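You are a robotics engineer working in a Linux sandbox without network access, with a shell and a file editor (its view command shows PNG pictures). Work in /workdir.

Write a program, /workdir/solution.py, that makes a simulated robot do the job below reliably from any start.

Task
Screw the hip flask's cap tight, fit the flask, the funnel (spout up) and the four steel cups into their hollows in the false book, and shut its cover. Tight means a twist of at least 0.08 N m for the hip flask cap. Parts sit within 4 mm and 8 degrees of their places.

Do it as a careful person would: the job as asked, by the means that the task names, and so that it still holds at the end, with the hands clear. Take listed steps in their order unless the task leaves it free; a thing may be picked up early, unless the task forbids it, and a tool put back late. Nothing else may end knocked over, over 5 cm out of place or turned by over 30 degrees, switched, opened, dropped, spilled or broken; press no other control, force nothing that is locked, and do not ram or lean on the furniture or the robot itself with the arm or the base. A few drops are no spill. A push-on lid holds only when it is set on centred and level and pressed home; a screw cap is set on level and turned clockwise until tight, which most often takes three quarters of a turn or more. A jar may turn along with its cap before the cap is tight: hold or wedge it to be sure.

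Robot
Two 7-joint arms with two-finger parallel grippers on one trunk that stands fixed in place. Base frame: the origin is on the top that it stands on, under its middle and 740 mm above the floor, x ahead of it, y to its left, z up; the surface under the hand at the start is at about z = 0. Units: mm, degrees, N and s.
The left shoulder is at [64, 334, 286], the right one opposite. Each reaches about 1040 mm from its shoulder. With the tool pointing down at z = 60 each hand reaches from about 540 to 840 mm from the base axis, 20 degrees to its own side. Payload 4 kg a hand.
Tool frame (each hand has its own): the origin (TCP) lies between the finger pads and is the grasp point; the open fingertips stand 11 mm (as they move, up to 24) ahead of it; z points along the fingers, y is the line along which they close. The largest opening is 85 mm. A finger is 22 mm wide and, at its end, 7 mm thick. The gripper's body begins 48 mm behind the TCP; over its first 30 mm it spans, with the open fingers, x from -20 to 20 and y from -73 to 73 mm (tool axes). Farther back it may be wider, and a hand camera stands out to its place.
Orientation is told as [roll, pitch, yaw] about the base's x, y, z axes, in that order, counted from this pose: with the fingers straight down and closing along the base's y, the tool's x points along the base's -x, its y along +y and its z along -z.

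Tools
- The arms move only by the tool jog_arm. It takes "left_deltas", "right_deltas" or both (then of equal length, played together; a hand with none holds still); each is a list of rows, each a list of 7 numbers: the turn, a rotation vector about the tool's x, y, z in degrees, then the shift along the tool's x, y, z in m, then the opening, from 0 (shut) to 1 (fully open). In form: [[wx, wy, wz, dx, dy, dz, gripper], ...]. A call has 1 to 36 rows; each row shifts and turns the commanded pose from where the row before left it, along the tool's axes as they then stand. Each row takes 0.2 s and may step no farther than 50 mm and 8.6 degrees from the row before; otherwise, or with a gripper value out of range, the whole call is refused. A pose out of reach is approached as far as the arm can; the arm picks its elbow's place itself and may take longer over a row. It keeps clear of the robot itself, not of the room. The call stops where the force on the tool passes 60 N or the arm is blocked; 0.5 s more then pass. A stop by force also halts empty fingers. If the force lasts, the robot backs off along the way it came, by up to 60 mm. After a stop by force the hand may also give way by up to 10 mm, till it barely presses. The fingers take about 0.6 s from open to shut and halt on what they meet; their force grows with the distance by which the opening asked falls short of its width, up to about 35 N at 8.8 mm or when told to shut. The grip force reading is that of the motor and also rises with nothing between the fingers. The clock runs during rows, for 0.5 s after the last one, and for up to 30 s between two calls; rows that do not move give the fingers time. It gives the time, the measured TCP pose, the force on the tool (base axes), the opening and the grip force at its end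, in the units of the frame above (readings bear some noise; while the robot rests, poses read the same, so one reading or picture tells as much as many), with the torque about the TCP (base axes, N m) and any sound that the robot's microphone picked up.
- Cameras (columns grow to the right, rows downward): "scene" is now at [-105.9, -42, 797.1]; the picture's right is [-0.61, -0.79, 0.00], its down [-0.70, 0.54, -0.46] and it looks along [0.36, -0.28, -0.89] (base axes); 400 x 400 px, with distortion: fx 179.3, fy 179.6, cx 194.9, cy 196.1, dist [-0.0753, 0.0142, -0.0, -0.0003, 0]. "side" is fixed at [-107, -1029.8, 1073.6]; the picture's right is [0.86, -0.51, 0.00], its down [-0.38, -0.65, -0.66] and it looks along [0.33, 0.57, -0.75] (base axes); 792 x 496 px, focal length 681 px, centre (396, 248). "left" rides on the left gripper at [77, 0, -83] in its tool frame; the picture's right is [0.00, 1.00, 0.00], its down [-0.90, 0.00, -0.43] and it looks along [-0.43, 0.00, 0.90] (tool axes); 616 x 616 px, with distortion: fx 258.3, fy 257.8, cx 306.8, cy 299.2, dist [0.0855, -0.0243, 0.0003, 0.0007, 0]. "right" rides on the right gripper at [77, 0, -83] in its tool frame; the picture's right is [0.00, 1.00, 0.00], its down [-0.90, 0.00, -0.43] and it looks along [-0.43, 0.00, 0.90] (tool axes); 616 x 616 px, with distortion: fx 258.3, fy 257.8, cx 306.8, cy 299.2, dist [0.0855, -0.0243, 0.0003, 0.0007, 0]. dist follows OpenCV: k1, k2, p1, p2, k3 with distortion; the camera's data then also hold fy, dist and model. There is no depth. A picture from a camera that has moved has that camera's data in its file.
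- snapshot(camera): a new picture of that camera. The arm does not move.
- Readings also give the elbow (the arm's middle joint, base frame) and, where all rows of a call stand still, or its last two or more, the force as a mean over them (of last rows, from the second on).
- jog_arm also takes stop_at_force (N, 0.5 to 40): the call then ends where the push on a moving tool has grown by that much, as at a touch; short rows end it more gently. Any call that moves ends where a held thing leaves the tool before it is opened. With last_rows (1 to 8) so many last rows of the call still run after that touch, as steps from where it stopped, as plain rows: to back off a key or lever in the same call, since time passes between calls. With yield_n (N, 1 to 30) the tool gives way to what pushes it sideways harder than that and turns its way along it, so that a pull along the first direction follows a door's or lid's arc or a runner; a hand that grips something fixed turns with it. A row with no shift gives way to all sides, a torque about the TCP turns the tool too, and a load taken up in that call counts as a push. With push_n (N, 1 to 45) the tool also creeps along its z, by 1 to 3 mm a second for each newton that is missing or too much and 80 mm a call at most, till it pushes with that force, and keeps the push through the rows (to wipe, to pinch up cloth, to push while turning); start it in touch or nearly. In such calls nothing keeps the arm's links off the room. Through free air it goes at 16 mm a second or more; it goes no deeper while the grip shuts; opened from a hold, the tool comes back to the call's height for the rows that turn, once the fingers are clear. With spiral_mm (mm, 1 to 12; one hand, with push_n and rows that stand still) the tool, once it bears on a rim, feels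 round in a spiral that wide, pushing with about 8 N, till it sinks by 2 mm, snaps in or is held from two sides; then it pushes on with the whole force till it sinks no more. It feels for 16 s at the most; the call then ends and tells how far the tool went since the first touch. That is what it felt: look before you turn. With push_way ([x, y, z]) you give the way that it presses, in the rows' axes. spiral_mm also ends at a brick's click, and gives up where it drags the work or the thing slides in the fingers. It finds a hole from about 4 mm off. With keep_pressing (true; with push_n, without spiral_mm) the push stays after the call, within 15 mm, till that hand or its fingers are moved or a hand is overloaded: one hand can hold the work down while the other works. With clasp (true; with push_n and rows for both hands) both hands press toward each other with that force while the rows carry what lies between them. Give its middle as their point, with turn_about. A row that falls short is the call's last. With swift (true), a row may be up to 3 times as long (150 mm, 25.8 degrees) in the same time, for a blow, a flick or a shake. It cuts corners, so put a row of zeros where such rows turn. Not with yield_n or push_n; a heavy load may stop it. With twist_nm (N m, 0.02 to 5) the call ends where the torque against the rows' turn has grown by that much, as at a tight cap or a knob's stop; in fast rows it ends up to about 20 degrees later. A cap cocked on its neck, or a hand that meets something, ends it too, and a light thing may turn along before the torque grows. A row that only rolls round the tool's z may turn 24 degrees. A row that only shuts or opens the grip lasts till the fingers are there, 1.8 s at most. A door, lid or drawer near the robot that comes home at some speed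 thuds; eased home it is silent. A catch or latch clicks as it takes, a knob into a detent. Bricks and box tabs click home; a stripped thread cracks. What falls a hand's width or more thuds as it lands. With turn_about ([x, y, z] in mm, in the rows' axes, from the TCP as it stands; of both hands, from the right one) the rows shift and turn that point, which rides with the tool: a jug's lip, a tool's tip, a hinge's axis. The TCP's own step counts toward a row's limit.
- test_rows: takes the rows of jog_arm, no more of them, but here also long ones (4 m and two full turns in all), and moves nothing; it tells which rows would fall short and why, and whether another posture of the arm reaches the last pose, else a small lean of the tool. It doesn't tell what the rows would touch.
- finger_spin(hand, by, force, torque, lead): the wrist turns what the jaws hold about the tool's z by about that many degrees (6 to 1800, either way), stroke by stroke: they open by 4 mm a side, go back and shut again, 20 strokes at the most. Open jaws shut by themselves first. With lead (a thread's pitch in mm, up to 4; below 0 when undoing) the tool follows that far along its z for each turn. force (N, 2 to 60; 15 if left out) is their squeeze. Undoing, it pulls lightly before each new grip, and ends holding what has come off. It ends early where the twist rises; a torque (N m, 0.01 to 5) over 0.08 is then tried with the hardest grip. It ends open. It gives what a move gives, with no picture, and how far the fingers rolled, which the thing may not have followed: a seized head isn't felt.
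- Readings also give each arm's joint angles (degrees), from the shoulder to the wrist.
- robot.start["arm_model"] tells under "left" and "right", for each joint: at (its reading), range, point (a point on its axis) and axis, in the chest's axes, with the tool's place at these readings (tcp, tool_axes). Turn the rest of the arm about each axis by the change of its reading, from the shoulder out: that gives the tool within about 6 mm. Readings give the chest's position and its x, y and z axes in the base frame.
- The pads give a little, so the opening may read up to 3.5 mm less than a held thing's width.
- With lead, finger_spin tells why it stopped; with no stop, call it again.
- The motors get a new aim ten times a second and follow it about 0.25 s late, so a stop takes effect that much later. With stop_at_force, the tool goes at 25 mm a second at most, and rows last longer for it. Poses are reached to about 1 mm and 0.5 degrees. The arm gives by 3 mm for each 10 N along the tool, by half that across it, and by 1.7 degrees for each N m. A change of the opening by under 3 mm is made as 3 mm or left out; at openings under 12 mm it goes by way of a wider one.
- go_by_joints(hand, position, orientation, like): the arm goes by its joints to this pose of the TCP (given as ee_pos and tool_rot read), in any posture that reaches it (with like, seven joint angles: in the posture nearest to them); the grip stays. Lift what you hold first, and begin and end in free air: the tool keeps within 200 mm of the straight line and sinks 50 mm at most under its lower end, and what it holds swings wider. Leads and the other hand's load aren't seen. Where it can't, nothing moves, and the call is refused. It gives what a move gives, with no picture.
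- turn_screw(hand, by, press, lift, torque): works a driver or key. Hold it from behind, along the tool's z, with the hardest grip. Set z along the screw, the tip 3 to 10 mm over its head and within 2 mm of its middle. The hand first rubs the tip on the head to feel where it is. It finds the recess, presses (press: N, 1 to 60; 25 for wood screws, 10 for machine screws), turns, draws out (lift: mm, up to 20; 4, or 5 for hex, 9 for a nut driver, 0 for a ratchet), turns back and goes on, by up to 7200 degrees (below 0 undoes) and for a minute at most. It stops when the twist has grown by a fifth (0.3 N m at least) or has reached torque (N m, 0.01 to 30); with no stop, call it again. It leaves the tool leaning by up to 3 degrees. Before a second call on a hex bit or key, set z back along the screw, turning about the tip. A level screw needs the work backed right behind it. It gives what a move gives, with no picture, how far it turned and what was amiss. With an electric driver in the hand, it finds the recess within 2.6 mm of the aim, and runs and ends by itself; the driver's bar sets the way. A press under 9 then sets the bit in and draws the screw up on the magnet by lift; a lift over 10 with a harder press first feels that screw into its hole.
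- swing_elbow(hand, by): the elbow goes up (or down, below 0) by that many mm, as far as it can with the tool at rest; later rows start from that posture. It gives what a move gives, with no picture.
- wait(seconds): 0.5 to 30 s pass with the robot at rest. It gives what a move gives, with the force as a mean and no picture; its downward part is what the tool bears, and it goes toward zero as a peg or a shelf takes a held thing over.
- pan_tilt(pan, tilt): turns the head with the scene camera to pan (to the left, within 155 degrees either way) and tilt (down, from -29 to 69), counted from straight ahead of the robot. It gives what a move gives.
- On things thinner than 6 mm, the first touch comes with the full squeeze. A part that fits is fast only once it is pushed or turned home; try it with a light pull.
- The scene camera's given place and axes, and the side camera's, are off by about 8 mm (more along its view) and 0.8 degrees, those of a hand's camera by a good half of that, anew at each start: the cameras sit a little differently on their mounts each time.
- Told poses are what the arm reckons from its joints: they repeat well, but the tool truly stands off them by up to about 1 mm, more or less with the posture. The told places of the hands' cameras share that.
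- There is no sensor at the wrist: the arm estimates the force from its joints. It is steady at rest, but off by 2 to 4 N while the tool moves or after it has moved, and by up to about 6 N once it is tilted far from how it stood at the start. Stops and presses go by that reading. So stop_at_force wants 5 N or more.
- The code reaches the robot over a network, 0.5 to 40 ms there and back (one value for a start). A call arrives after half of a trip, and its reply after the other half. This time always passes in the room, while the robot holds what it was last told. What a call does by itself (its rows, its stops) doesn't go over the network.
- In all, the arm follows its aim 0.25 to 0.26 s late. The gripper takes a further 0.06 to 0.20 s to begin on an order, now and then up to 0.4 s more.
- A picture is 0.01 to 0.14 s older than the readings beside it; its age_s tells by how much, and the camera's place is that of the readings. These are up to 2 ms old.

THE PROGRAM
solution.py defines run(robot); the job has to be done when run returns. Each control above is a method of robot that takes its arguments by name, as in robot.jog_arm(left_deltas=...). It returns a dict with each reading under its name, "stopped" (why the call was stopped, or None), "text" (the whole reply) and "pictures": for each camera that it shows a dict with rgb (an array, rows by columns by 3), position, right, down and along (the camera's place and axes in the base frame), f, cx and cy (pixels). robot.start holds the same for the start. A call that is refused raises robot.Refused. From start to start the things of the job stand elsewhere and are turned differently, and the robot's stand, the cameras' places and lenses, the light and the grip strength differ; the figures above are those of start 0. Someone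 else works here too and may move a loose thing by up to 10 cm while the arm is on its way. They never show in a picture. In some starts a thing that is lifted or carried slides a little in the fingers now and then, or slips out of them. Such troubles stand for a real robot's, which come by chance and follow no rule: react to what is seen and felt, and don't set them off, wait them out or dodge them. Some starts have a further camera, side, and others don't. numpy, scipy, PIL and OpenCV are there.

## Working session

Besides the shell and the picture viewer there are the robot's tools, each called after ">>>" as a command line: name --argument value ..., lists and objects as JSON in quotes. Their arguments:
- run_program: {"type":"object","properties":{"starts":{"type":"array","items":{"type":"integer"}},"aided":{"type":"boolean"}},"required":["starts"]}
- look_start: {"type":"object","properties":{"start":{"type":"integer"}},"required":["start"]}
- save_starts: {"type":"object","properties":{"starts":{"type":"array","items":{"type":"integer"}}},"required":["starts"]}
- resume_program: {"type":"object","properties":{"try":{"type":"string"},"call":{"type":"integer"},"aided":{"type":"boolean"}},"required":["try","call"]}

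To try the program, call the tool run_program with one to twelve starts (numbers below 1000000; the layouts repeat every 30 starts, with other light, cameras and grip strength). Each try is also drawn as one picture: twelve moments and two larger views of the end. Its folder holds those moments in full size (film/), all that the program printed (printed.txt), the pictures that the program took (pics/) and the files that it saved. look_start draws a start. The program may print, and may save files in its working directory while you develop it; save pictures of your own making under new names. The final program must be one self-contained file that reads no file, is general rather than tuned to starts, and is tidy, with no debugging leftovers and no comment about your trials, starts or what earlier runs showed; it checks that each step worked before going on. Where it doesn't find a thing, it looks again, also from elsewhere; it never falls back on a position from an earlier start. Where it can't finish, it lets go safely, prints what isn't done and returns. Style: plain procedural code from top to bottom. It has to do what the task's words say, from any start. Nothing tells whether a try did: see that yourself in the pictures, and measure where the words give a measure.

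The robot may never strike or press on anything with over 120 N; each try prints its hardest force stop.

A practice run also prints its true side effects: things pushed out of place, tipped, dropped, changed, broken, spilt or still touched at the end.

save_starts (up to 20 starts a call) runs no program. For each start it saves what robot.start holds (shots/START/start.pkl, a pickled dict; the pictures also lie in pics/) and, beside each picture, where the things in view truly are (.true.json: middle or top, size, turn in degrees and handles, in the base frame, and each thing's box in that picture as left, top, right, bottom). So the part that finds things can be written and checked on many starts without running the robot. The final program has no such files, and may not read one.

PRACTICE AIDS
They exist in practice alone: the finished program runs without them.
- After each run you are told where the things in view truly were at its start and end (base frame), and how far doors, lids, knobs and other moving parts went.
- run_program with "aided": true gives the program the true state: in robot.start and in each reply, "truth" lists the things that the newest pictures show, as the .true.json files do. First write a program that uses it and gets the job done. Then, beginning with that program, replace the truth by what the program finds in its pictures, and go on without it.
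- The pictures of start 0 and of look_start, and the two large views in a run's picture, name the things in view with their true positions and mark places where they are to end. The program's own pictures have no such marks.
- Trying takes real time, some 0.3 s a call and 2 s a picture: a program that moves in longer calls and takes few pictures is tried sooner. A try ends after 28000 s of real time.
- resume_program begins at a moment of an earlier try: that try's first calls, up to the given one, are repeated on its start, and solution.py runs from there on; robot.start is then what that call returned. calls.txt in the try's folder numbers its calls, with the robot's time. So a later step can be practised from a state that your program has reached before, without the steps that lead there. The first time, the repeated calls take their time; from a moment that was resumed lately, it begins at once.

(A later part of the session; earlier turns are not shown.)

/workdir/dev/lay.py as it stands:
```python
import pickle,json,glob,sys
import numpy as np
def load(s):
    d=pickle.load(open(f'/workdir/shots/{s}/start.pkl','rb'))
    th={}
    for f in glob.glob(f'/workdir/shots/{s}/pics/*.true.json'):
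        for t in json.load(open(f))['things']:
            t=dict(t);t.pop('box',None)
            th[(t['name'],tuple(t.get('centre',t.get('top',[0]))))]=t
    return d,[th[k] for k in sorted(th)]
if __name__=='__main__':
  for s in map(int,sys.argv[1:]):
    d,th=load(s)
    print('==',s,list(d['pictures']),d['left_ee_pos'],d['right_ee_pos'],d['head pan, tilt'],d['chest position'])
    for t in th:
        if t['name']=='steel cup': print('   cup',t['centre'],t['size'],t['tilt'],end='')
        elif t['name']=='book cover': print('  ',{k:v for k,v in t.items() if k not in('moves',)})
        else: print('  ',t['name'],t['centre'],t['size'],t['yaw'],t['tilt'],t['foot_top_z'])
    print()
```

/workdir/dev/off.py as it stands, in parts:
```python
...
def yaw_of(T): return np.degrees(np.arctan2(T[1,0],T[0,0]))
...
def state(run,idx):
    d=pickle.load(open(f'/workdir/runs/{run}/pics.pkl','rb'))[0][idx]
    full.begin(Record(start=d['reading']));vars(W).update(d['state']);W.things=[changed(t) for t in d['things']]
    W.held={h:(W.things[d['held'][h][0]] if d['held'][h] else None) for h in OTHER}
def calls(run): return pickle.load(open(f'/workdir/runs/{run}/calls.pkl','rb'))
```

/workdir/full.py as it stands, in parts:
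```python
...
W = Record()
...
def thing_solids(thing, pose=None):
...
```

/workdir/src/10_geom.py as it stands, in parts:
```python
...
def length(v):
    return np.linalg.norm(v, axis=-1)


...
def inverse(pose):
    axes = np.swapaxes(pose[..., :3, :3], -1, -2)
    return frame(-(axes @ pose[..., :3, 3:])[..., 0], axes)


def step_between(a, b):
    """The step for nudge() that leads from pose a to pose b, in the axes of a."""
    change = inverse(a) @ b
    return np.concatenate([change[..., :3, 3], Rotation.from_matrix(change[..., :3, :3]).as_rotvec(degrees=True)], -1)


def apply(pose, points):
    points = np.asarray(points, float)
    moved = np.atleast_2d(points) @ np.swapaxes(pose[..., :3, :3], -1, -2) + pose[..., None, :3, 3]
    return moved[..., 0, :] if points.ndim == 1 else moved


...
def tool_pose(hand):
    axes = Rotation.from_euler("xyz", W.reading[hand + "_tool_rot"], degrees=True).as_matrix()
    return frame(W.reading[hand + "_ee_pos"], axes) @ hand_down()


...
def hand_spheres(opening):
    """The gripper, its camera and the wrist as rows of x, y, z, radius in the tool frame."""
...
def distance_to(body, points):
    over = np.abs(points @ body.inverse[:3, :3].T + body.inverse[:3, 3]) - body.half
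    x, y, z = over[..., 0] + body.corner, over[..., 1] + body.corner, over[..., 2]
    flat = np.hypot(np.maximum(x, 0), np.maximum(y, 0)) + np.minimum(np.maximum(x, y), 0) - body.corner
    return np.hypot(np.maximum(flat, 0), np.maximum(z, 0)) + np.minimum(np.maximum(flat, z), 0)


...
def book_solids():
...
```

```bash
cd /workdir/dev; python - <<'E'
from off import *
P=pickle.load(open('/workdir/runs/034_start112/pics.pkl','rb'))[0];last=None
for i,d in enumerate(P):
    if last is None or length(step_between(last,d['book']))>.7: print(i,P[i-1]['tag'][-2:],d['reading']['time'],d['book'][:2,3],yaw_of(d['book']).round(1),[(t['centre'],t['yaw']) for t in d['truth'] if t['name']=='false book'])
    last=d['book']
for run,T in [('033_start78',494.2),('034_start107',483.2),('033_start76',528.2),('033_start70',552.9),('031_start28',451.6),('031_start7',542.1),('034_start104',456.4),('034_start104',580.7),('033_start81',474.9),('034_start115',448.9)]:
    P=pickle.load(open(f'/workdir/runs/{run}/pics.pkl','rb'))[0];i=max(i for i,d in enumerate(P) if d['reading']['time']<T);state(run,i);h=P[i]['cam']
    C=calls(run);k=[j for j,c in enumerate(C) if c[2]['time']==T][0];o=C[k][2];W.reading=o;tool=tool_pose(h);rel=inverse(W.book)@tool
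    s=hand_spheres(o[h+'_width']);c=apply(tool,s[:,:3]);B=book_solids()+[b for t in W.things if t.hollow is not None for b in thing_solids(t)]
    d=np.array([distance_to(b,c)-s[:,3] for b in B]);a,b=np.unravel_index(np.argmin(d),d.shape)
    bk=lambda o:np.array([t['centre'] for t in o['truth'] if t['name']=='false book'][0])
    print(run,'w',C[k-1][2][h+'_width'],o[h+'_width'],'at',rel[:3,3],'y',rel[:2,1].round(2),'z',rel[:2,2].round(2),'moved',(bk(o)-bk(C[k-1][2]))@W.book[:3,:2],'room',d.min().round(1),B[a].name,a,s[b])
for n,name,o,h in calls('034_start115'):
    if 160<o['time']<172: print(n,name,o['time'],o['right_ee_pos'],[(t['name'],t['centre']) for t in o.get('truth') or [] if 'book' in t['name']])
E
```

```text
0 ['look_at', 'look'] 13.0 [ 434.3 -378.7] -149.4 [([427.0, -380.0, 24.0], -150.0)]
3 ['look_at', 'look'] 27.4 [ 429.1 -378.9] -149.3 [([427.0, -380.0, 24.0], -150.0)]
6 ['survey', 'look'] 42.5 [ 427.9 -380.8] -149.3 [([427.0, -380.0, 24.0], -150.0)]
8 ['survey', 'look'] 49.1 [ 429.3 -378.5] -149.2 [([427.0, -380.0, 24.0], -150.0)]
10 ['survey', 'look'] 62.3 [ 428.6 -380.7] -149.3 [([427.0, -380.0, 24.0], -150.0)]
15 ['look_at', 'look'] 116.4 [ 427.1 -379.8] -149.2 [([427.0, -380.0, 24.0], -150.0)]
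22 ['start_cap', 'look'] 165.2 [ 428.5 -378.8] -149.3 [([427.0, -380.0, 24.0], -150.0)]
25 ['check_held', 'look'] 269.9 [ 426.6 -381.9] -149.0 [([427.0, -380.0, 24.0], -150.0)]
30 ['check_held', 'look'] 304.1 [ 428.9 -378.2] -149.2 [([427.0, -380.0, 24.0], -150.0)]
44 ['check_resting', 'look'] 405.9 [ 427.5 -374.8] -149.5 [([427.0, -380.0, 24.0], -150.0)]
61 ['check_held', 'look'] 524.5 [ 425.3 -379.9] -148.7 [([425.0, -380.0, 24.0], -149.0)]
64 ['look_at', 'look'] 545.2 [ 427.4 -379.8] -148.7 [([425.0, -381.0, 24.0], -149.0)]
033_start78 w 36.5 41.4 at [46.4 84.  57.1] y [ 1. -0.] z [-0.  -0.3] moved [1.4 0.2] room 2.7 book 1 [-8.  24.3 12.5  3.7]
034_start107 w 36.8 42.0 at [ 47.4 -77.3  56. ] y [ 1. -0.] z [-0.  -0.3] moved [2.2 0.5] room 1.4 book 1 [ 8.  24.6 12.4  3.7]
033_start76 w 36.8 42.0 at [46.8 78.1 54.3] y [-1.  0.] z [0.  0.2] moved [2.8 0.6] room 1.8 book 1 [ -8.  -24.6  19.2   3.7]
033_start70 w 36.7 42.5 at [46.7 75.8 52.9] y [-1.  0.] z [0.  0.2] moved [2.2 0.3] room 1.5 book 1 [ -8.  -24.9  19.2   3.7]
031_start28 w 36.7 42.0 at [46.4 83.9 54. ] y [ 1. -0.] z [-0.  -0.2] moved [2.  0.9] room 2.3 book 1 [ 8.  24.6  4.4  3.7]
031_start7 w 36.8 42.0 at [ 46.7 -77.   55.7] y [ 1. -0.] z [-0.  -0.2] moved [ 3.2 -0. ] room 2.1 book 1 [ 8.  24.6 12.4  3.7]
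034_start104 w 36.7 41.8 at [ 45.  -78.3  54. ] y [ 1. -0.] z [-0.  -0.3] moved [2.2 0.6] room 3.8 book 1 [ 8.  24.5 12.5  3.7]
034_start104 w 36.7 42.1 at [47.8 78.4 56.3] y [ 1. -0.] z [-0.  -0.2] moved [ 2.8 -0.2] room 1.3 book 1 [ 8.  24.7 12.4  3.7]
033_start81 w 41.6 42.0 at [46.2 89.  76.8] y [1. 0.] z [-0.  -0.2] moved [1.2 0.7] room 7.5 book 1 [ 8.  24.6 19.2  3.7]
034_start115 w 36.4 42.0 at [ 46.3 -83.6  53.5] y [-1.  0.] z [-0.   0.2] moved [ 2.  -0.9] room 2.5 book 1 [ -8.  -24.6  12.4   3.7]
85 go_by_joints 160.3 [662.1, -445.0, 158.1] [('false book', [296.0, -274.0, 24.0]), ('book cover', [428.0, -378.0, 94.0])]
86 go_by_joints 162.2 [662.1, -445.1, 158.1] [('false book', [296.0, -274.0, 24.0]), ('book cover', [428.0, -378.0, 94.0])]
87 go_by_joints 163.9 [662.2, -445.0, 158.2] [('false book', [296.0, -274.0, 24.0]), ('book cover', [428.0, -378.0, 94.0])]
88 go_by_joints 165.4 [662.1, -445.1, 158.3] [('false book', [300.0, -278.0, 39.0]), ('book cover', [440.0, -388.0, 79.0])]
89 jog_arm 168.8 [662.1, -445.1, 158.1] [('false book', [295.0, -274.0, 24.0]), ('book cover', [427.0, -378.0, 94.0])]
90 jog_arm 169.8 [662.1, -445.0, 158.1] [('false book', [295.0, -274.0, 24.0]), ('book cover', [427.0, -378.0, 94.0])]
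91 jog_arm 170.7 [662.1, -445.0, 158.1] [('false book', [295.0, -274.0, 24.0]), ('book cover', [427.0, -378.0, 94.0])]
92 jog_arm 171.6 [662.1, -445.0, 158.1] [('false book', [295.0, -274.0, 24.0]), ('book cover', [427.0, -378.0, 94.0])]
```

```bash
cd /workdir && wc -l src/*.py && cat src/00_head.py src/10_geom.py
```

```text
    53 src/00_head.py
   271 src/10_geom.py
   201 src/20_motion.py
   134 src/30_cam.py
   109 src/40_book.py
   130 src/45_things.py
   189 src/50_find.py
   116 src/55_fallen.py
   266 src/60_look.py
   404 src/70_carry.py
   131 src/75_cover.py
   205 src/80_cap.py
    20 src/85_pack.py
    82 src/90_run.py
  2311 total
"""Screw the cap on a hip flask, pack flask, funnel and cups into a false book and shut it.

Lengths are in mm and angles in degrees. A pose is a 4 x 4 matrix; most functions also take stacks of them.
"""
from functools import lru_cache
from itertools import product

import cv2
import numpy as np
from scipy import ndimage
from scipy.spatial.transform import Rotation

OTHER = {"left": "right", "right": "left"}
UP = np.array([0.0, 0.0, 1.0])

# The arms, planned with the elbow straight up: base turn, shoulder, elbow, forearm roll, wrist bend, hand roll.
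UPPER_ARM, FOREARM, HAND_LENGTH = 420.8, 314.3, 309.5
JOINT_SIGNS = {"left": np.array([-1, 1, 1, 1, 1, 1, 1]), "right": np.array([1, 1, -1, 1, -1, 1, -1])}
JOINT_LOW = np.array([-168, -60, 14, -160, -111, -163])
JOINT_HIGH = np.array([168, 120, 142, 160, 111, 163])
FULL_OPENING = 85.0
CAMERA_PLACE = np.array([77.0, 0.0, -83.0])

WORK_LENGTH = 1200.0

# The book, in its own frame: origin under its middle, x from the hinge to the fore edge.
WALL_TOP, INSERT_TOP, LINING_TOP, HOLLOW_FLOOR = 47.0, 18.0, 7.6, 6.2
HINGE = np.array([-90.0, 0.0, 49.0])
COVER_WIDTH, COVER_OPEN, COVER_UPRIGHT, COVER_AJAR = 180.0, 150.0, 91.0, 3.5
CUP_HOLLOWS = [(47.0, y) for y in (-81.0, -27.0, 27.0, 81.0)]
FUNNEL_HOLLOW, FLASK_HOLLOW = (-29.0, 76.0), (-29.0, -42.4)


class Record:
    """A bundle of named values."""

    def __init__(self, **values):
        vars(self).update(values)


class Trouble(Exception):
    """A step did not work out."""


# What is known of the robot and the room. It is filled in by begin().
W = Record()


def changed(record, **values):
    """A copy of a record with some other values."""
    return Record(**{**vars(record), **values})


# ---------------------------------------------------------------- poses

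def unit(v):
    return v / np.maximum(np.linalg.norm(v, axis=-1, keepdims=True), 1e-9)


def length(v):
    return np.linalg.norm(v, axis=-1)


def wrap(angle):
    return (angle + 180) % 360 - 180


def frame(place, axes=np.eye(3)):
    place = np.asarray(place, float)
    pose = np.zeros(np.broadcast_shapes(place.shape[:-1], axes.shape[:-2]) + (4, 4))
    pose[..., :3, :3], pose[..., :3, 3], pose[..., 3, 3] = axes, place, 1
    return pose


def shift(x=0.0, y=0.0, z=0.0):
    return frame(np.stack(np.broadcast_arrays(x, y, z), -1))


def turn(axis, angle):
    i, j = {"x": (1, 2), "y": (2, 0), "z": (0, 1)}[axis]
    pose = shift(np.zeros(np.shape(angle)))
    c, s = np.cos(np.radians(angle)), np.sin(np.radians(angle))
    pose[..., i, i], pose[..., i, j], pose[..., j, i], pose[..., j, j] = c, -s, s, c
    return pose


def nudge(step):
    """The pose of a shift (first three numbers) and a rotation vector (last three)."""
    step = np.asarray(step, float)
    return frame(step[..., :3], Rotation.from_rotvec(step[..., 3:], degrees=True).as_matrix())


def inverse(pose):
    axes = np.swapaxes(pose[..., :3, :3], -1, -2)
    return frame(-(axes @ pose[..., :3, 3:])[..., 0], axes)


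def step_between(a, b):
    """The step for nudge() that leads from pose a to pose b, in the axes of a."""
    change = inverse(a) @ b
    return np.concatenate([change[..., :3, 3], Rotation.from_matrix(change[..., :3, :3]).as_rotvec(degrees=True)], -1)


def apply(pose, points):
    points = np.asarray(points, float)
    moved = np.atleast_2d(points) @ np.swapaxes(pose[..., :3, :3], -1, -2) + pose[..., None, :3, 3]
    return moved[..., 0, :] if points.ndim == 1 else moved


def pointing(place, z, y):
    """A pose with the given z axis and its y axis as near to y as can be."""
    z = unit(np.asarray(z, float))
    x = unit(np.cross(y, z))
    return frame(place, np.stack(np.broadcast_arrays(x, np.cross(z, x), z), -1))


def angle_between(a, b):
    return np.degrees(np.arccos(np.clip(np.sum(unit(a) * unit(b), -1), -1, 1)))


def combinations(*choices):
    return [grid.ravel() for grid in np.meshgrid(*choices, indexing="ij")]


def hand_down(yaw=0.0, tilt=0.0):
    """The tool pointing down, its camera on the side away from the heading yaw, leant about the closing line."""
    return turn("z", yaw) @ turn("y", 180 + np.asarray(tilt))


# ---------------------------------------------------------------- the arms

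def tool_pose(hand):
    axes = Rotation.from_euler("xyz", W.reading[hand + "_tool_rot"], degrees=True).as_matrix()
    return frame(W.reading[hand + "_ee_pos"], axes) @ hand_down()


def elbow_frame(hand, joints):
    return frame(W.shoulder[hand]) @ turn("z", joints[..., 0]) @ turn("y", joints[..., 1]) @ shift(z=UPPER_ARM)


def forward(hand, joints):
    wrist = elbow_frame(hand, joints) @ turn("y", joints[..., 2]) @ shift(z=FOREARM) @ turn("z", joints[..., 3])
    return wrist @ turn("y", joints[..., 4]) @ turn("z", joints[..., 5] + 180) @ shift(z=HAND_LENGTH)


def solve(hand, pose, roll=None):
    """The joints for a pose. Of the two wrist postures, the one with the forearm's roll nearer to roll is taken."""
    wrist = pose[..., :3, 3] - HAND_LENGTH * pose[..., :3, 2] - W.shoulder[hand]
    bend = np.arccos(np.clip((length(wrist) ** 2 - UPPER_ARM ** 2 - FOREARM ** 2) / (2 * UPPER_ARM * FOREARM), -1, 1))
    lean = np.arctan2(length(wrist[..., :2]), wrist[..., 2])
    lean = lean - np.arctan2(FOREARM * np.sin(bend), UPPER_ARM + FOREARM * np.cos(bend))
    arm = np.degrees(np.stack([np.arctan2(wrist[..., 1], wrist[..., 0]), lean, bend], -1))
    rest = turn("y", -arm[..., 1] - arm[..., 2]) @ turn("z", -arm[..., 0]) @ pose @ turn("z", 180)
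    plain = np.degrees(np.stack([np.arctan2(rest[..., 1, 2], rest[..., 0, 2]), np.arccos(np.clip(rest[..., 2, 2], -1, 1)),
                                 np.arctan2(rest[..., 2, 1], -rest[..., 2, 0])], -1))
    flip = np.abs(plain[..., 0]) > 115 if roll is None else np.abs(wrap(plain[..., 0] - roll)) > 90
    return np.concatenate([arm, np.where(flip[..., None], wrap(plain * [1, -1, 1] + [180, 0, 180]), plain)], -1)


def in_range(joints):
    return np.all((joints >= JOINT_LOW) & (joints <= JOINT_HIGH), -1)


def follow(hand, poses):
    """The joints for a run of poses without a change of the wrist's posture, and whether the arm can do that."""
    joints = solve(hand, poses, solve(hand, poses[..., :1, :, :])[..., 3])
    return joints, in_range(joints).all(-1) & (np.abs(np.diff(joints, axis=-2)).max((-1, -2)) < 45)


def joints_now(hand):
    read = np.delete(JOINT_SIGNS[hand] * W.reading[hand + "_joint angles"], 2)
    return read + wrap(solve(hand, W.aim[hand], read[3]) - read)


def strain(joints):
    """A cost for postures near a joint's end or with the wrist nearly straight."""
    room = np.minimum(joints - JOINT_LOW, JOINT_HIGH - joints)
    return np.sum(np.clip(1 - room / 12, 0, 1), -1) + np.clip(1 - np.abs(joints[..., 4]) / 25, 0, 1) * 2


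def effort(a, b):
    """About how many seconds the way between two postures takes."""
    return np.max(np.abs(a - b) / [30, 25, 30, 40, 40, 45], -1)


def fingertip(opening):
    """How far the fingertips stand ahead of the TCP."""
    return np.sqrt(57.5 ** 2 - (opening / 2 - 5.7) ** 2) - 33.0


def hand_spheres(opening):
    """The gripper, its camera and the wrist as rows of x, y, z, radius in the tool frame."""
    half, tip = opening / 2, fingertip(opening)
    knuckle = np.array([45 + 0.4 * half, -60 - 0.62 * half])
    side = [(x, half + 3.6, tip - z, 3.7) for x in (-8, 0, 8) for z in (3.2, 10, 18, 26, 34)]
    side += [(x, half + y, tip - z, r) for x in (-7, 7) for y, z, r in ((7.5, 26, 5.5), (7.5, 37, 6.5), (18, 45, 7), (25.5, 51, 7))]
    side += [(x, half + 7.5, tip - 44.5, 7) for x in (-13, 13)]
    side += [(x, half / 2 + 10, tip / 2 - 61, 9) for x in (-11, 11)]
    side += [(0, *(knuckle + share * ([half + 25.5, tip - 51] - knuckle)), 12) for share in (0, 0.35, 0.7)]
    side += [(x, 20, -82, 20) for x in (-14, 14)] + [(52, 24, -178, 26)]
    middle = [(0, 0, -112, 43), (0, 0, -150, 42), (0, 0, -190, 45), (0, 0, -230, 46), (0, 0, -270, 50),
              (0, 0, -HAND_LENGTH, 58), (82, 0, -95, 21), (55, 0, -105, 16)]
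    return np.vstack([side, np.multiply(side, [1, -1, 1, 1]), middle])


# ---------------------------------------------------------------- obstacles

def solid(pose, half, corner=0.0, name=""):
    """A box about the pose's origin whose edges along z are rounded; a cylinder is a box that is all corner."""
    return Record(inverse=inverse(pose), half=np.array(half, float), corner=corner, name=name)


def block(pose, x, y, z, corner=0.0, name=""):
    spans = np.array([x, y, z], float)
    return solid(pose @ frame(spans.mean(1)), np.ptp(spans, axis=1) / 2, corner, name)


def rod(a, b, radius, name=""):
    a, b = np.asarray(a, float), np.asarray(b, float)
    return solid(pointing((a + b) / 2, b - a, [0.31, 0.87, 0.38]), (radius, radius, length(b - a) / 2), radius, name)


def distance_to(body, points):
    over = np.abs(points @ body.inverse[:3, :3].T + body.inverse[:3, 3]) - body.half
    x, y, z = over[..., 0] + body.corner, over[..., 1] + body.corner, over[..., 2]
    flat = np.hypot(np.maximum(x, 0), np.maximum(y, 0)) + np.minimum(np.maximum(x, y), 0) - body.corner
    return np.hypot(np.maximum(flat, 0), np.maximum(z, 0)) + np.minimum(np.maximum(flat, z), 0)


def hidden(viewer, points, bodies, margin=0.0):
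    """Which points have one of the bodies, grown by the margin, between them and the viewer."""
    viewer, points = np.broadcast_arrays(viewer, np.atleast_2d(points))
    result = np.zeros(points.shape[:-1], bool)
    for body in bodies:
        start = apply(body.inverse, viewer)
        way = apply(body.inverse, points) - start + 1e-9
        reach = (body.half + margin) / np.abs(way)
        enter, leave = np.max(-start / way - reach, -1).clip(0), np.min(-start / way + reach, -1).clip(None, 1)
        hit = enter < leave
        if body.corner and hit.any():
            shares = np.linspace(enter[hit], leave[hit], 7)[1:-1, :, None]
            hit[hit] = distance_to(body, viewer[hit] + shares * (points[hit] - viewer[hit])).min(0) < margin
        result |= hit
    return result


def cover_frame(angle):
    """The frame of the cover: origin on the hinge, x toward the free edge, z out of the outer face."""
    return W.book @ frame(HINGE) @ turn("y", -np.asarray(angle))


def book_solids():
    if W.book is None:
        return []
    walls = [((-90, -77), (-119, 119)), ((77, 87), (-119, 119)), ((-85, 87), (-119, -110)), ((-85, 87), (110, 119))]
    bodies = [block(W.book, x, y, (0, WALL_TOP), name="book") for x, y in walls]
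    bodies.append(block(W.book, (-90, 90), (-122, 122), (0, 5), name="book"))
    return bodies + [block(cover_frame(W.cover), (0, COVER_WIDTH), (-122, 122), (-3, 3), name="cover")]


def stand_solids():
    """The parts of the robot that never move."""
    bodies = [rod((0, 0, 0), (0, 0, 90), 48, "trunk"), block(np.eye(4), (-110, 78), (-30, 30), (80, 125), 12, "trunk"),
              rod((0, 0, 110), (-170, 0, 760), 24, "trunk"), solid(frame(W.head), (110, 110, 90), 110, "head")]
    for shoulder in W.shoulder.values():
        bodies += [rod(shoulder * [1, 1, 0], shoulder, 48, "foot"), rod(shoulder - 100 * UP, shoulder + 55 * UP, 70, "foot")]
    return bodies


def arm_solids(hand, joints=None):
    """An arm in a posture, or else as it now stands."""
    pose, elbow = tool_pose(hand), np.array(W.reading[hand + "_elbow"])
    if joints is not None:
        pose, elbow = forward(hand, joints), elbow_frame(hand, joints)[:3, 3]
    wrist, half = apply(pose, (0, 0, -HAND_LENGTH)), W.reading[hand + "_width"] / 2
    return [rod(W.shoulder[hand], elbow, 62, "arm"), rod(elbow, wrist, 58, "arm"),
            solid(frame(elbow), (70, 70, 60), 70, "arm"), solid(frame(wrist), (62, 62, 58), 62, "arm"),
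            block(pose, (-46, 46), (-46, 46), (-HAND_LENGTH, -63), 46, "arm"),
            block(pose, (30, 78), (-50, 50), (-205, -150), 20, "arm"), block(pose, (30, 100), (-16, 16), (-120, -75), 0, "arm"),
            block(pose, (-20, 20), (-58 - 0.36 * half, 58 + 0.36 * half), (-100, -15), 0, "arm"),
            block(pose, (-11, 11), (-half - 12, half + 12), (-20, fingertip(2 * half)), 0, "arm")]


def obstacles(hand, without=(), other_arm=True):
    """All that the hand has to keep clear of, but for the things named."""
    bodies = book_solids() + stand_solids() + W.walls + W.clutter
    if W.book is not None:
        bodies += [block(W.book, (-77, 77), y, (0, INSERT_TOP), name="insert") for y in ((-110, -60), (-24, 110))]
    if other_arm:
        bodies += arm_solids(OTHER[hand])
    for thing in W.things:
        if thing is not W.held[hand] and thing not in without:
            bodies += thing_solids(thing)
    return bodies


def gaps(centres, radii, bodies):
    """For each set of spheres, the least distance to the bodies, less the berth that each sort of body is given."""
    least = np.full(centres.shape[:-2], 60.0)
    middle = (centres.min(-2) + centres.max(-2)) / 2
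    extent = np.max(length(centres - middle[..., None, :]) + radii, -1)
    for body in bodies:
        berth = {"wall": 15, "arm": 12, "trunk": 8, "foot": 12, "clutter": 8}.get(body.name, 0)
        near = distance_to(body, middle) - extent - berth < least
        if near.any():
            least[near] = np.minimum(least[near], np.min(distance_to(body, centres[near]) - radii, -1) - berth)
    return least


def clearance(hand, joints, opening, bodies, load=None):
    """How far the arm, in each of the postures, stays from the bodies. Touching the table counts as a clash too."""
    if len(joints) > 2000:
        return np.concatenate([clearance(hand, half, opening, bodies, load) for half in np.array_split(joints, 2)])
    pose, elbow = forward(hand, joints), elbow_frame(hand, joints)[:, None, :3, 3]
    spheres = hand_spheres(opening) if load is None else np.vstack([hand_spheres(opening), load])
    centres = apply(pose, spheres[:, :3])
    over_table = np.min(centres[..., 2] - spheres[:, 3] * np.where(spheres[:, 3] > 6, 1.15, 1), -1)
    least = np.minimum(gaps(centres, spheres[:, 3], bodies), np.where(over_table < 1.2, over_table - 1.2, 60))
    shares = np.linspace(0, 0.8, 5)[:, None]
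    links = np.concatenate([elbow + shares * (apply(pose, [(0, 0, -HAND_LENGTH)]) - elbow),
                            elbow + shares[1:4] * (W.shoulder[hand] - elbow)], 1)
    return np.minimum(least, gaps(links, 70.0, [body for body in bodies if body.name not in ("foot", "unseen")]))
```

```bash
cd /workdir && cat src/20_motion.py
```

```text
# ---------------------------------------------------------------- moving

def rows_along(start, poses, opening, stride):
    """Rows for jog_arm that lead in straight lines from start through the poses."""
    rows = []
    for pose in poses:
        step = step_between(start, pose)
        count = int(np.ceil(max(length(step[:3]) / stride, length(step[3:]) / 8.4, 1e-6)))
        stations = nudge(np.linspace(0, 1, count + 1)[:, None] * step)
        for part in step_between(stations[:-1], stations[1:]):
            rows.append([*part[3:].tolist(), *(part[:3] / 1000).tolist(), float(opening / FULL_OPENING)])
        start = pose
    return rows


def take_reading(hand, reply):
    """Keep a reply's readings. Gives why the call fell short, if it did."""
    W.reading = reply
    why = reply["stopped"] or next((key + ": " + str(reply[key]) for key in reply if "out of reach" in key), None)
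    if why:
        W.aim[hand] = tool_pose(hand)
    for side, thing in W.held.items():
        if thing is not None:
            before, thing.pose = middle_of(thing), tool_pose(side) @ inverse(thing.grip) if side == hand else thing.pose
            if reply[side + "_width"] < max(W.grip[side].width - 6, 1):
                W.last_seen += list(np.linspace(before, middle_of(thing), 6))
                lose(thing, "has slipped out of the fingers")
    return why


def jog(hand, poses, stride=45.0, rest=0, **options):
    """Move through the poses and stand still for some rows. Gives why the move fell short, if it did."""
    poses = list(poses) + [poses[-1]] * rest
    rows = rows_along(W.aim[hand], poses, W.opening[hand], stride)
    W.aim[hand] = poses[-1]
    for first in range(0, len(rows), 36):
        why = take_reading(hand, W.robot.jog_arm(**{hand + "_deltas": rows[first:first + 36]}, **options))
        if why:
            return why
    return None


def move(hand, poses, stride=45.0, rest=0, **options):
    why = jog(hand, poses, stride, rest, **options)
    if why:
        raise Trouble(f"the {hand} hand did not get there: {why}")


def correct(hand):
    """Have the next move make up for how far the joints have stuck short of their aim."""
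    W.aim[hand] = W.aim[hand] @ nudge(step_between(W.aim[hand], tool_pose(hand)) * [0.8, 0.8, 0.8, 0.5, 0.5, 0.5])


def set_opening(hand, opening):
    """Open or shut the fingers. Gives the width that they then have."""
    W.opening[hand] = float(np.clip(opening, 0, FULL_OPENING))
    jog(hand, [W.aim[hand]], rest=1)
    return W.reading[hand + "_width"]


def robot_accepts(hand, poses):
    """Whether the robot itself reckons that it gets through the poses."""
    poses = np.array(poses)[np.unique(np.linspace(len(poses) - 1, 0, 34).round().astype(int))]
    steps = step_between(np.concatenate([W.aim[hand][None], poses[:-1]]), poses)
    rows = [[*step[3:].tolist(), *(step[:3] / 1000).tolist(), float(W.opening[hand] / FULL_OPENING)] for step in steps]
    try:
        return "fall short" not in W.robot.test_rows(**{hand + "_deltas": rows})["text"]
    except W.robot.Refused:
        return False


def joint_line(hand, a, b):
    """Postures on the straight way from a to b, one for each row of a move."""
    fine = np.linspace(a, b, 9)
    poses = forward(hand, fine)
    steps = step_between(poses[:-1], poses[1:])
    count = max(8 * length(steps[:, :3]).max() / 42, 8 * length(steps[:, 3:]).max() / 8, effort(a, b) * 4, 1)
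    return np.linspace(a, b, int(np.ceil(count)) + 1)[1:]


def raised(hand, joints, height, radius, upright=False):
    """A posture like the given one with the hand up at a height and the wrist within a radius of the arm's foot."""
    pose = forward(hand, joints)
    pose[2, 3] = max(pose[2, 3], height)
    if upright:
        pose = shift(*W.shoulder[hand][:2]) @ turn("z", joints[0]) @ shift(radius, 0, height) @ hand_down(180 - joints[5])
    wrist = apply(pose, (0, 0, -HAND_LENGTH)) - W.shoulder[hand]
    far = np.sqrt(max(715.0 ** 2 - wrist[2] ** 2, 1))
    out = length(wrist[:2])
    pose[:2, 3] += unit(wrist[:2]) * (min(out, far, radius) - out)
    joints = joints + wrap(solve(hand, pose, 0 if upright else joints[3]) - joints)
    return np.clip(joints, JOINT_LOW, JOINT_HIGH)


def way_through(hand, stops):
    return np.vstack([joint_line(hand, a, b) for a, b in zip(stops, stops[1:]) if effort(a, b) > 1e-3] or [stops[-1]])


def detour(start, goal, margin_of):
    """Stops between two postures, found by growing a tree of random clear steps from each till the two can be joined.

    The longer that takes, the narrower the steps may be.
    """
    trees = [[start]], [[goal]]
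    for count in range(700):
        own, other, least = trees[count % 2], trees[1 - count % 2], min(3 - count / 20, 0)
        near = own[W.dice.integers(len(own))][-1] if count % 3 == 0 else start + W.dice.random(6) * (goal - start)
        wish = W.dice.normal(near - (0, 10, 0, 0, 0, 0), 35 * W.dice.random(6)).clip(JOINT_LOW, JOINT_HIGH)
        branch = min(own, key=lambda stops: effort(stops[-1], wish))
        stop = branch[-1] + (wish - branch[-1]) / max(effort(branch[-1], wish) / W.dice.uniform(0.2, 0.9), 1)
        if margin_of([branch[-1], stop]) >= least:
            own.append(branch + [stop])
            rest = min(other, key=lambda stops: effort(stops[-1], stop))
            if margin_of([stop, rest[-1]]) >= least:
                stops = (own[-1] + rest[::-1])[::1 - 2 * (count % 2)]
                for i in range(len(stops) - 2, 0, -1):
                    if margin_of([stops[i - 1], stops[i + 1]]) >= least:
                        del stops[i]
                return stops
    return None


def clear_ways(hand, goal, patient):
    """Runs of postures that lead to the goal clear of everything, the lowest path first."""
    start, bodies, opening = joints_now(hand), obstacles(hand), min(W.reading[hand + "_width"], FULL_OPENING)
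    load = None if W.held[hand] is None else load_spheres(W.held[hand])
    at_ends = clearance(hand, np.array([start, goal]), opening, bodies, load)
    ends = forward(hand, np.array([start, goal]))[:, :3, 3]

    def margin_of(stops):
        way = way_through(hand, stops)
        before = np.vstack([stops[0], way[:-1]])
        tested = np.vstack([before + share * (way - before) for share in (0.33, 0.67, 1)])
        places = forward(hand, tested)[:, :3, 3]
        wanted = np.minimum(22, np.min(at_ends - 2 + 0.12 * length(places[:, None] - ends), 1))
        room = clearance(hand, tested, opening, bodies, load)
        astray = (places[:, 2] < min(ends[:, 2].min() - 8, 70)) | (inland(places) < min(inland(ends).min() - 80, -250))
        overhang = 0 if load is None else np.clip(min(inland(ends).min(), 70) - 10 - inland(places), 0, 140) / 20
        return np.min(np.where((room < np.minimum(wanted, 3)) | astray, -99, np.minimum(room - wanted, 0) - overhang))

    routes = [[(height, 999)] for height in (0, 130, 180, 240, 320)] + [[(240, 330)], [(320, 330)]]
    routes += [[(first, 999), (height, 185, True)] for height in (200, 260, 330) for first in (130, height)]
    narrow = []
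    for route in routes:
        stops = [start, *(raised(hand, start, *leg) for leg in route), *(raised(hand, goal, *leg) for leg in route[::-1]), goal]
        margin = margin_of(stops)
        if margin >= 0:
            yield way_through(hand, stops)
        elif margin > -8:
            narrow.append((margin, stops))
    for _, stops in sorted(narrow, key=lambda route: -route[0]):
        yield way_through(hand, stops)
    stops = detour(start, goal, margin_of) if patient else None
    if stops:
        yield way_through(hand, stops)


def go_by_joints(hand, joints):
    """Go to exactly this posture. Tells whether the robot agreed to."""
    pose = forward(hand, joints)
    angles = Rotation.from_matrix((pose @ inverse(hand_down()))[:3, :3]).as_euler("xyz", degrees=True)
    try:
        reply = W.robot.go_by_joints(hand=hand, position=pose[:3, 3].tolist(), orientation=angles.tolist(),
                                     like=(JOINT_SIGNS[hand] * np.insert(joints, 2, 0)).tolist())
    except W.robot.Refused:
        return False
    W.aim[hand] = pose
    why = take_reading(hand, reply)
    if why:
        raise Trouble(f"the {hand} arm did not get into its posture: {why}")
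    return True


def tidy_elbow(hand, slack=70.0):
    """Bring the elbow back up to where the plans expect it."""
    if length(elbow_frame(hand, joints_now(hand))[:3, 3] - W.reading[hand + "_elbow"]) > slack:
        W.reading = W.robot.swing_elbow(hand=hand, by=300)


def try_travel(hand, goal, patient=True):
    """Go through free air to a posture. Tells whether there was a way.

    Rows leave the elbow free to stray, so with the elbow near the wall the arm goes by its joints, in short hops.
    """
    for way in clear_ways(hand, goal, patient):
        if robot_accepts(hand, forward(hand, way)):
            near_wall = distance_to(W.walls[0], elbow_frame(hand, way)[:, :3, 3]).min() < 270
            for part in np.array_split(way, int(np.ceil(len(way) / (8 if near_wall else 30)))):
                if not (near_wall and go_by_joints(hand, part[-1])):
                    move(hand, forward(hand, part), 49.0, rest=1)
                    tidy_elbow(hand)
            return True
        tidy_elbow(hand, 30)
    return False


def travel(hand, goal):
    if not in_range(goal) or not try_travel(hand, goal):
        raise Trouble(f"there is no clear way for the {hand} hand")
```

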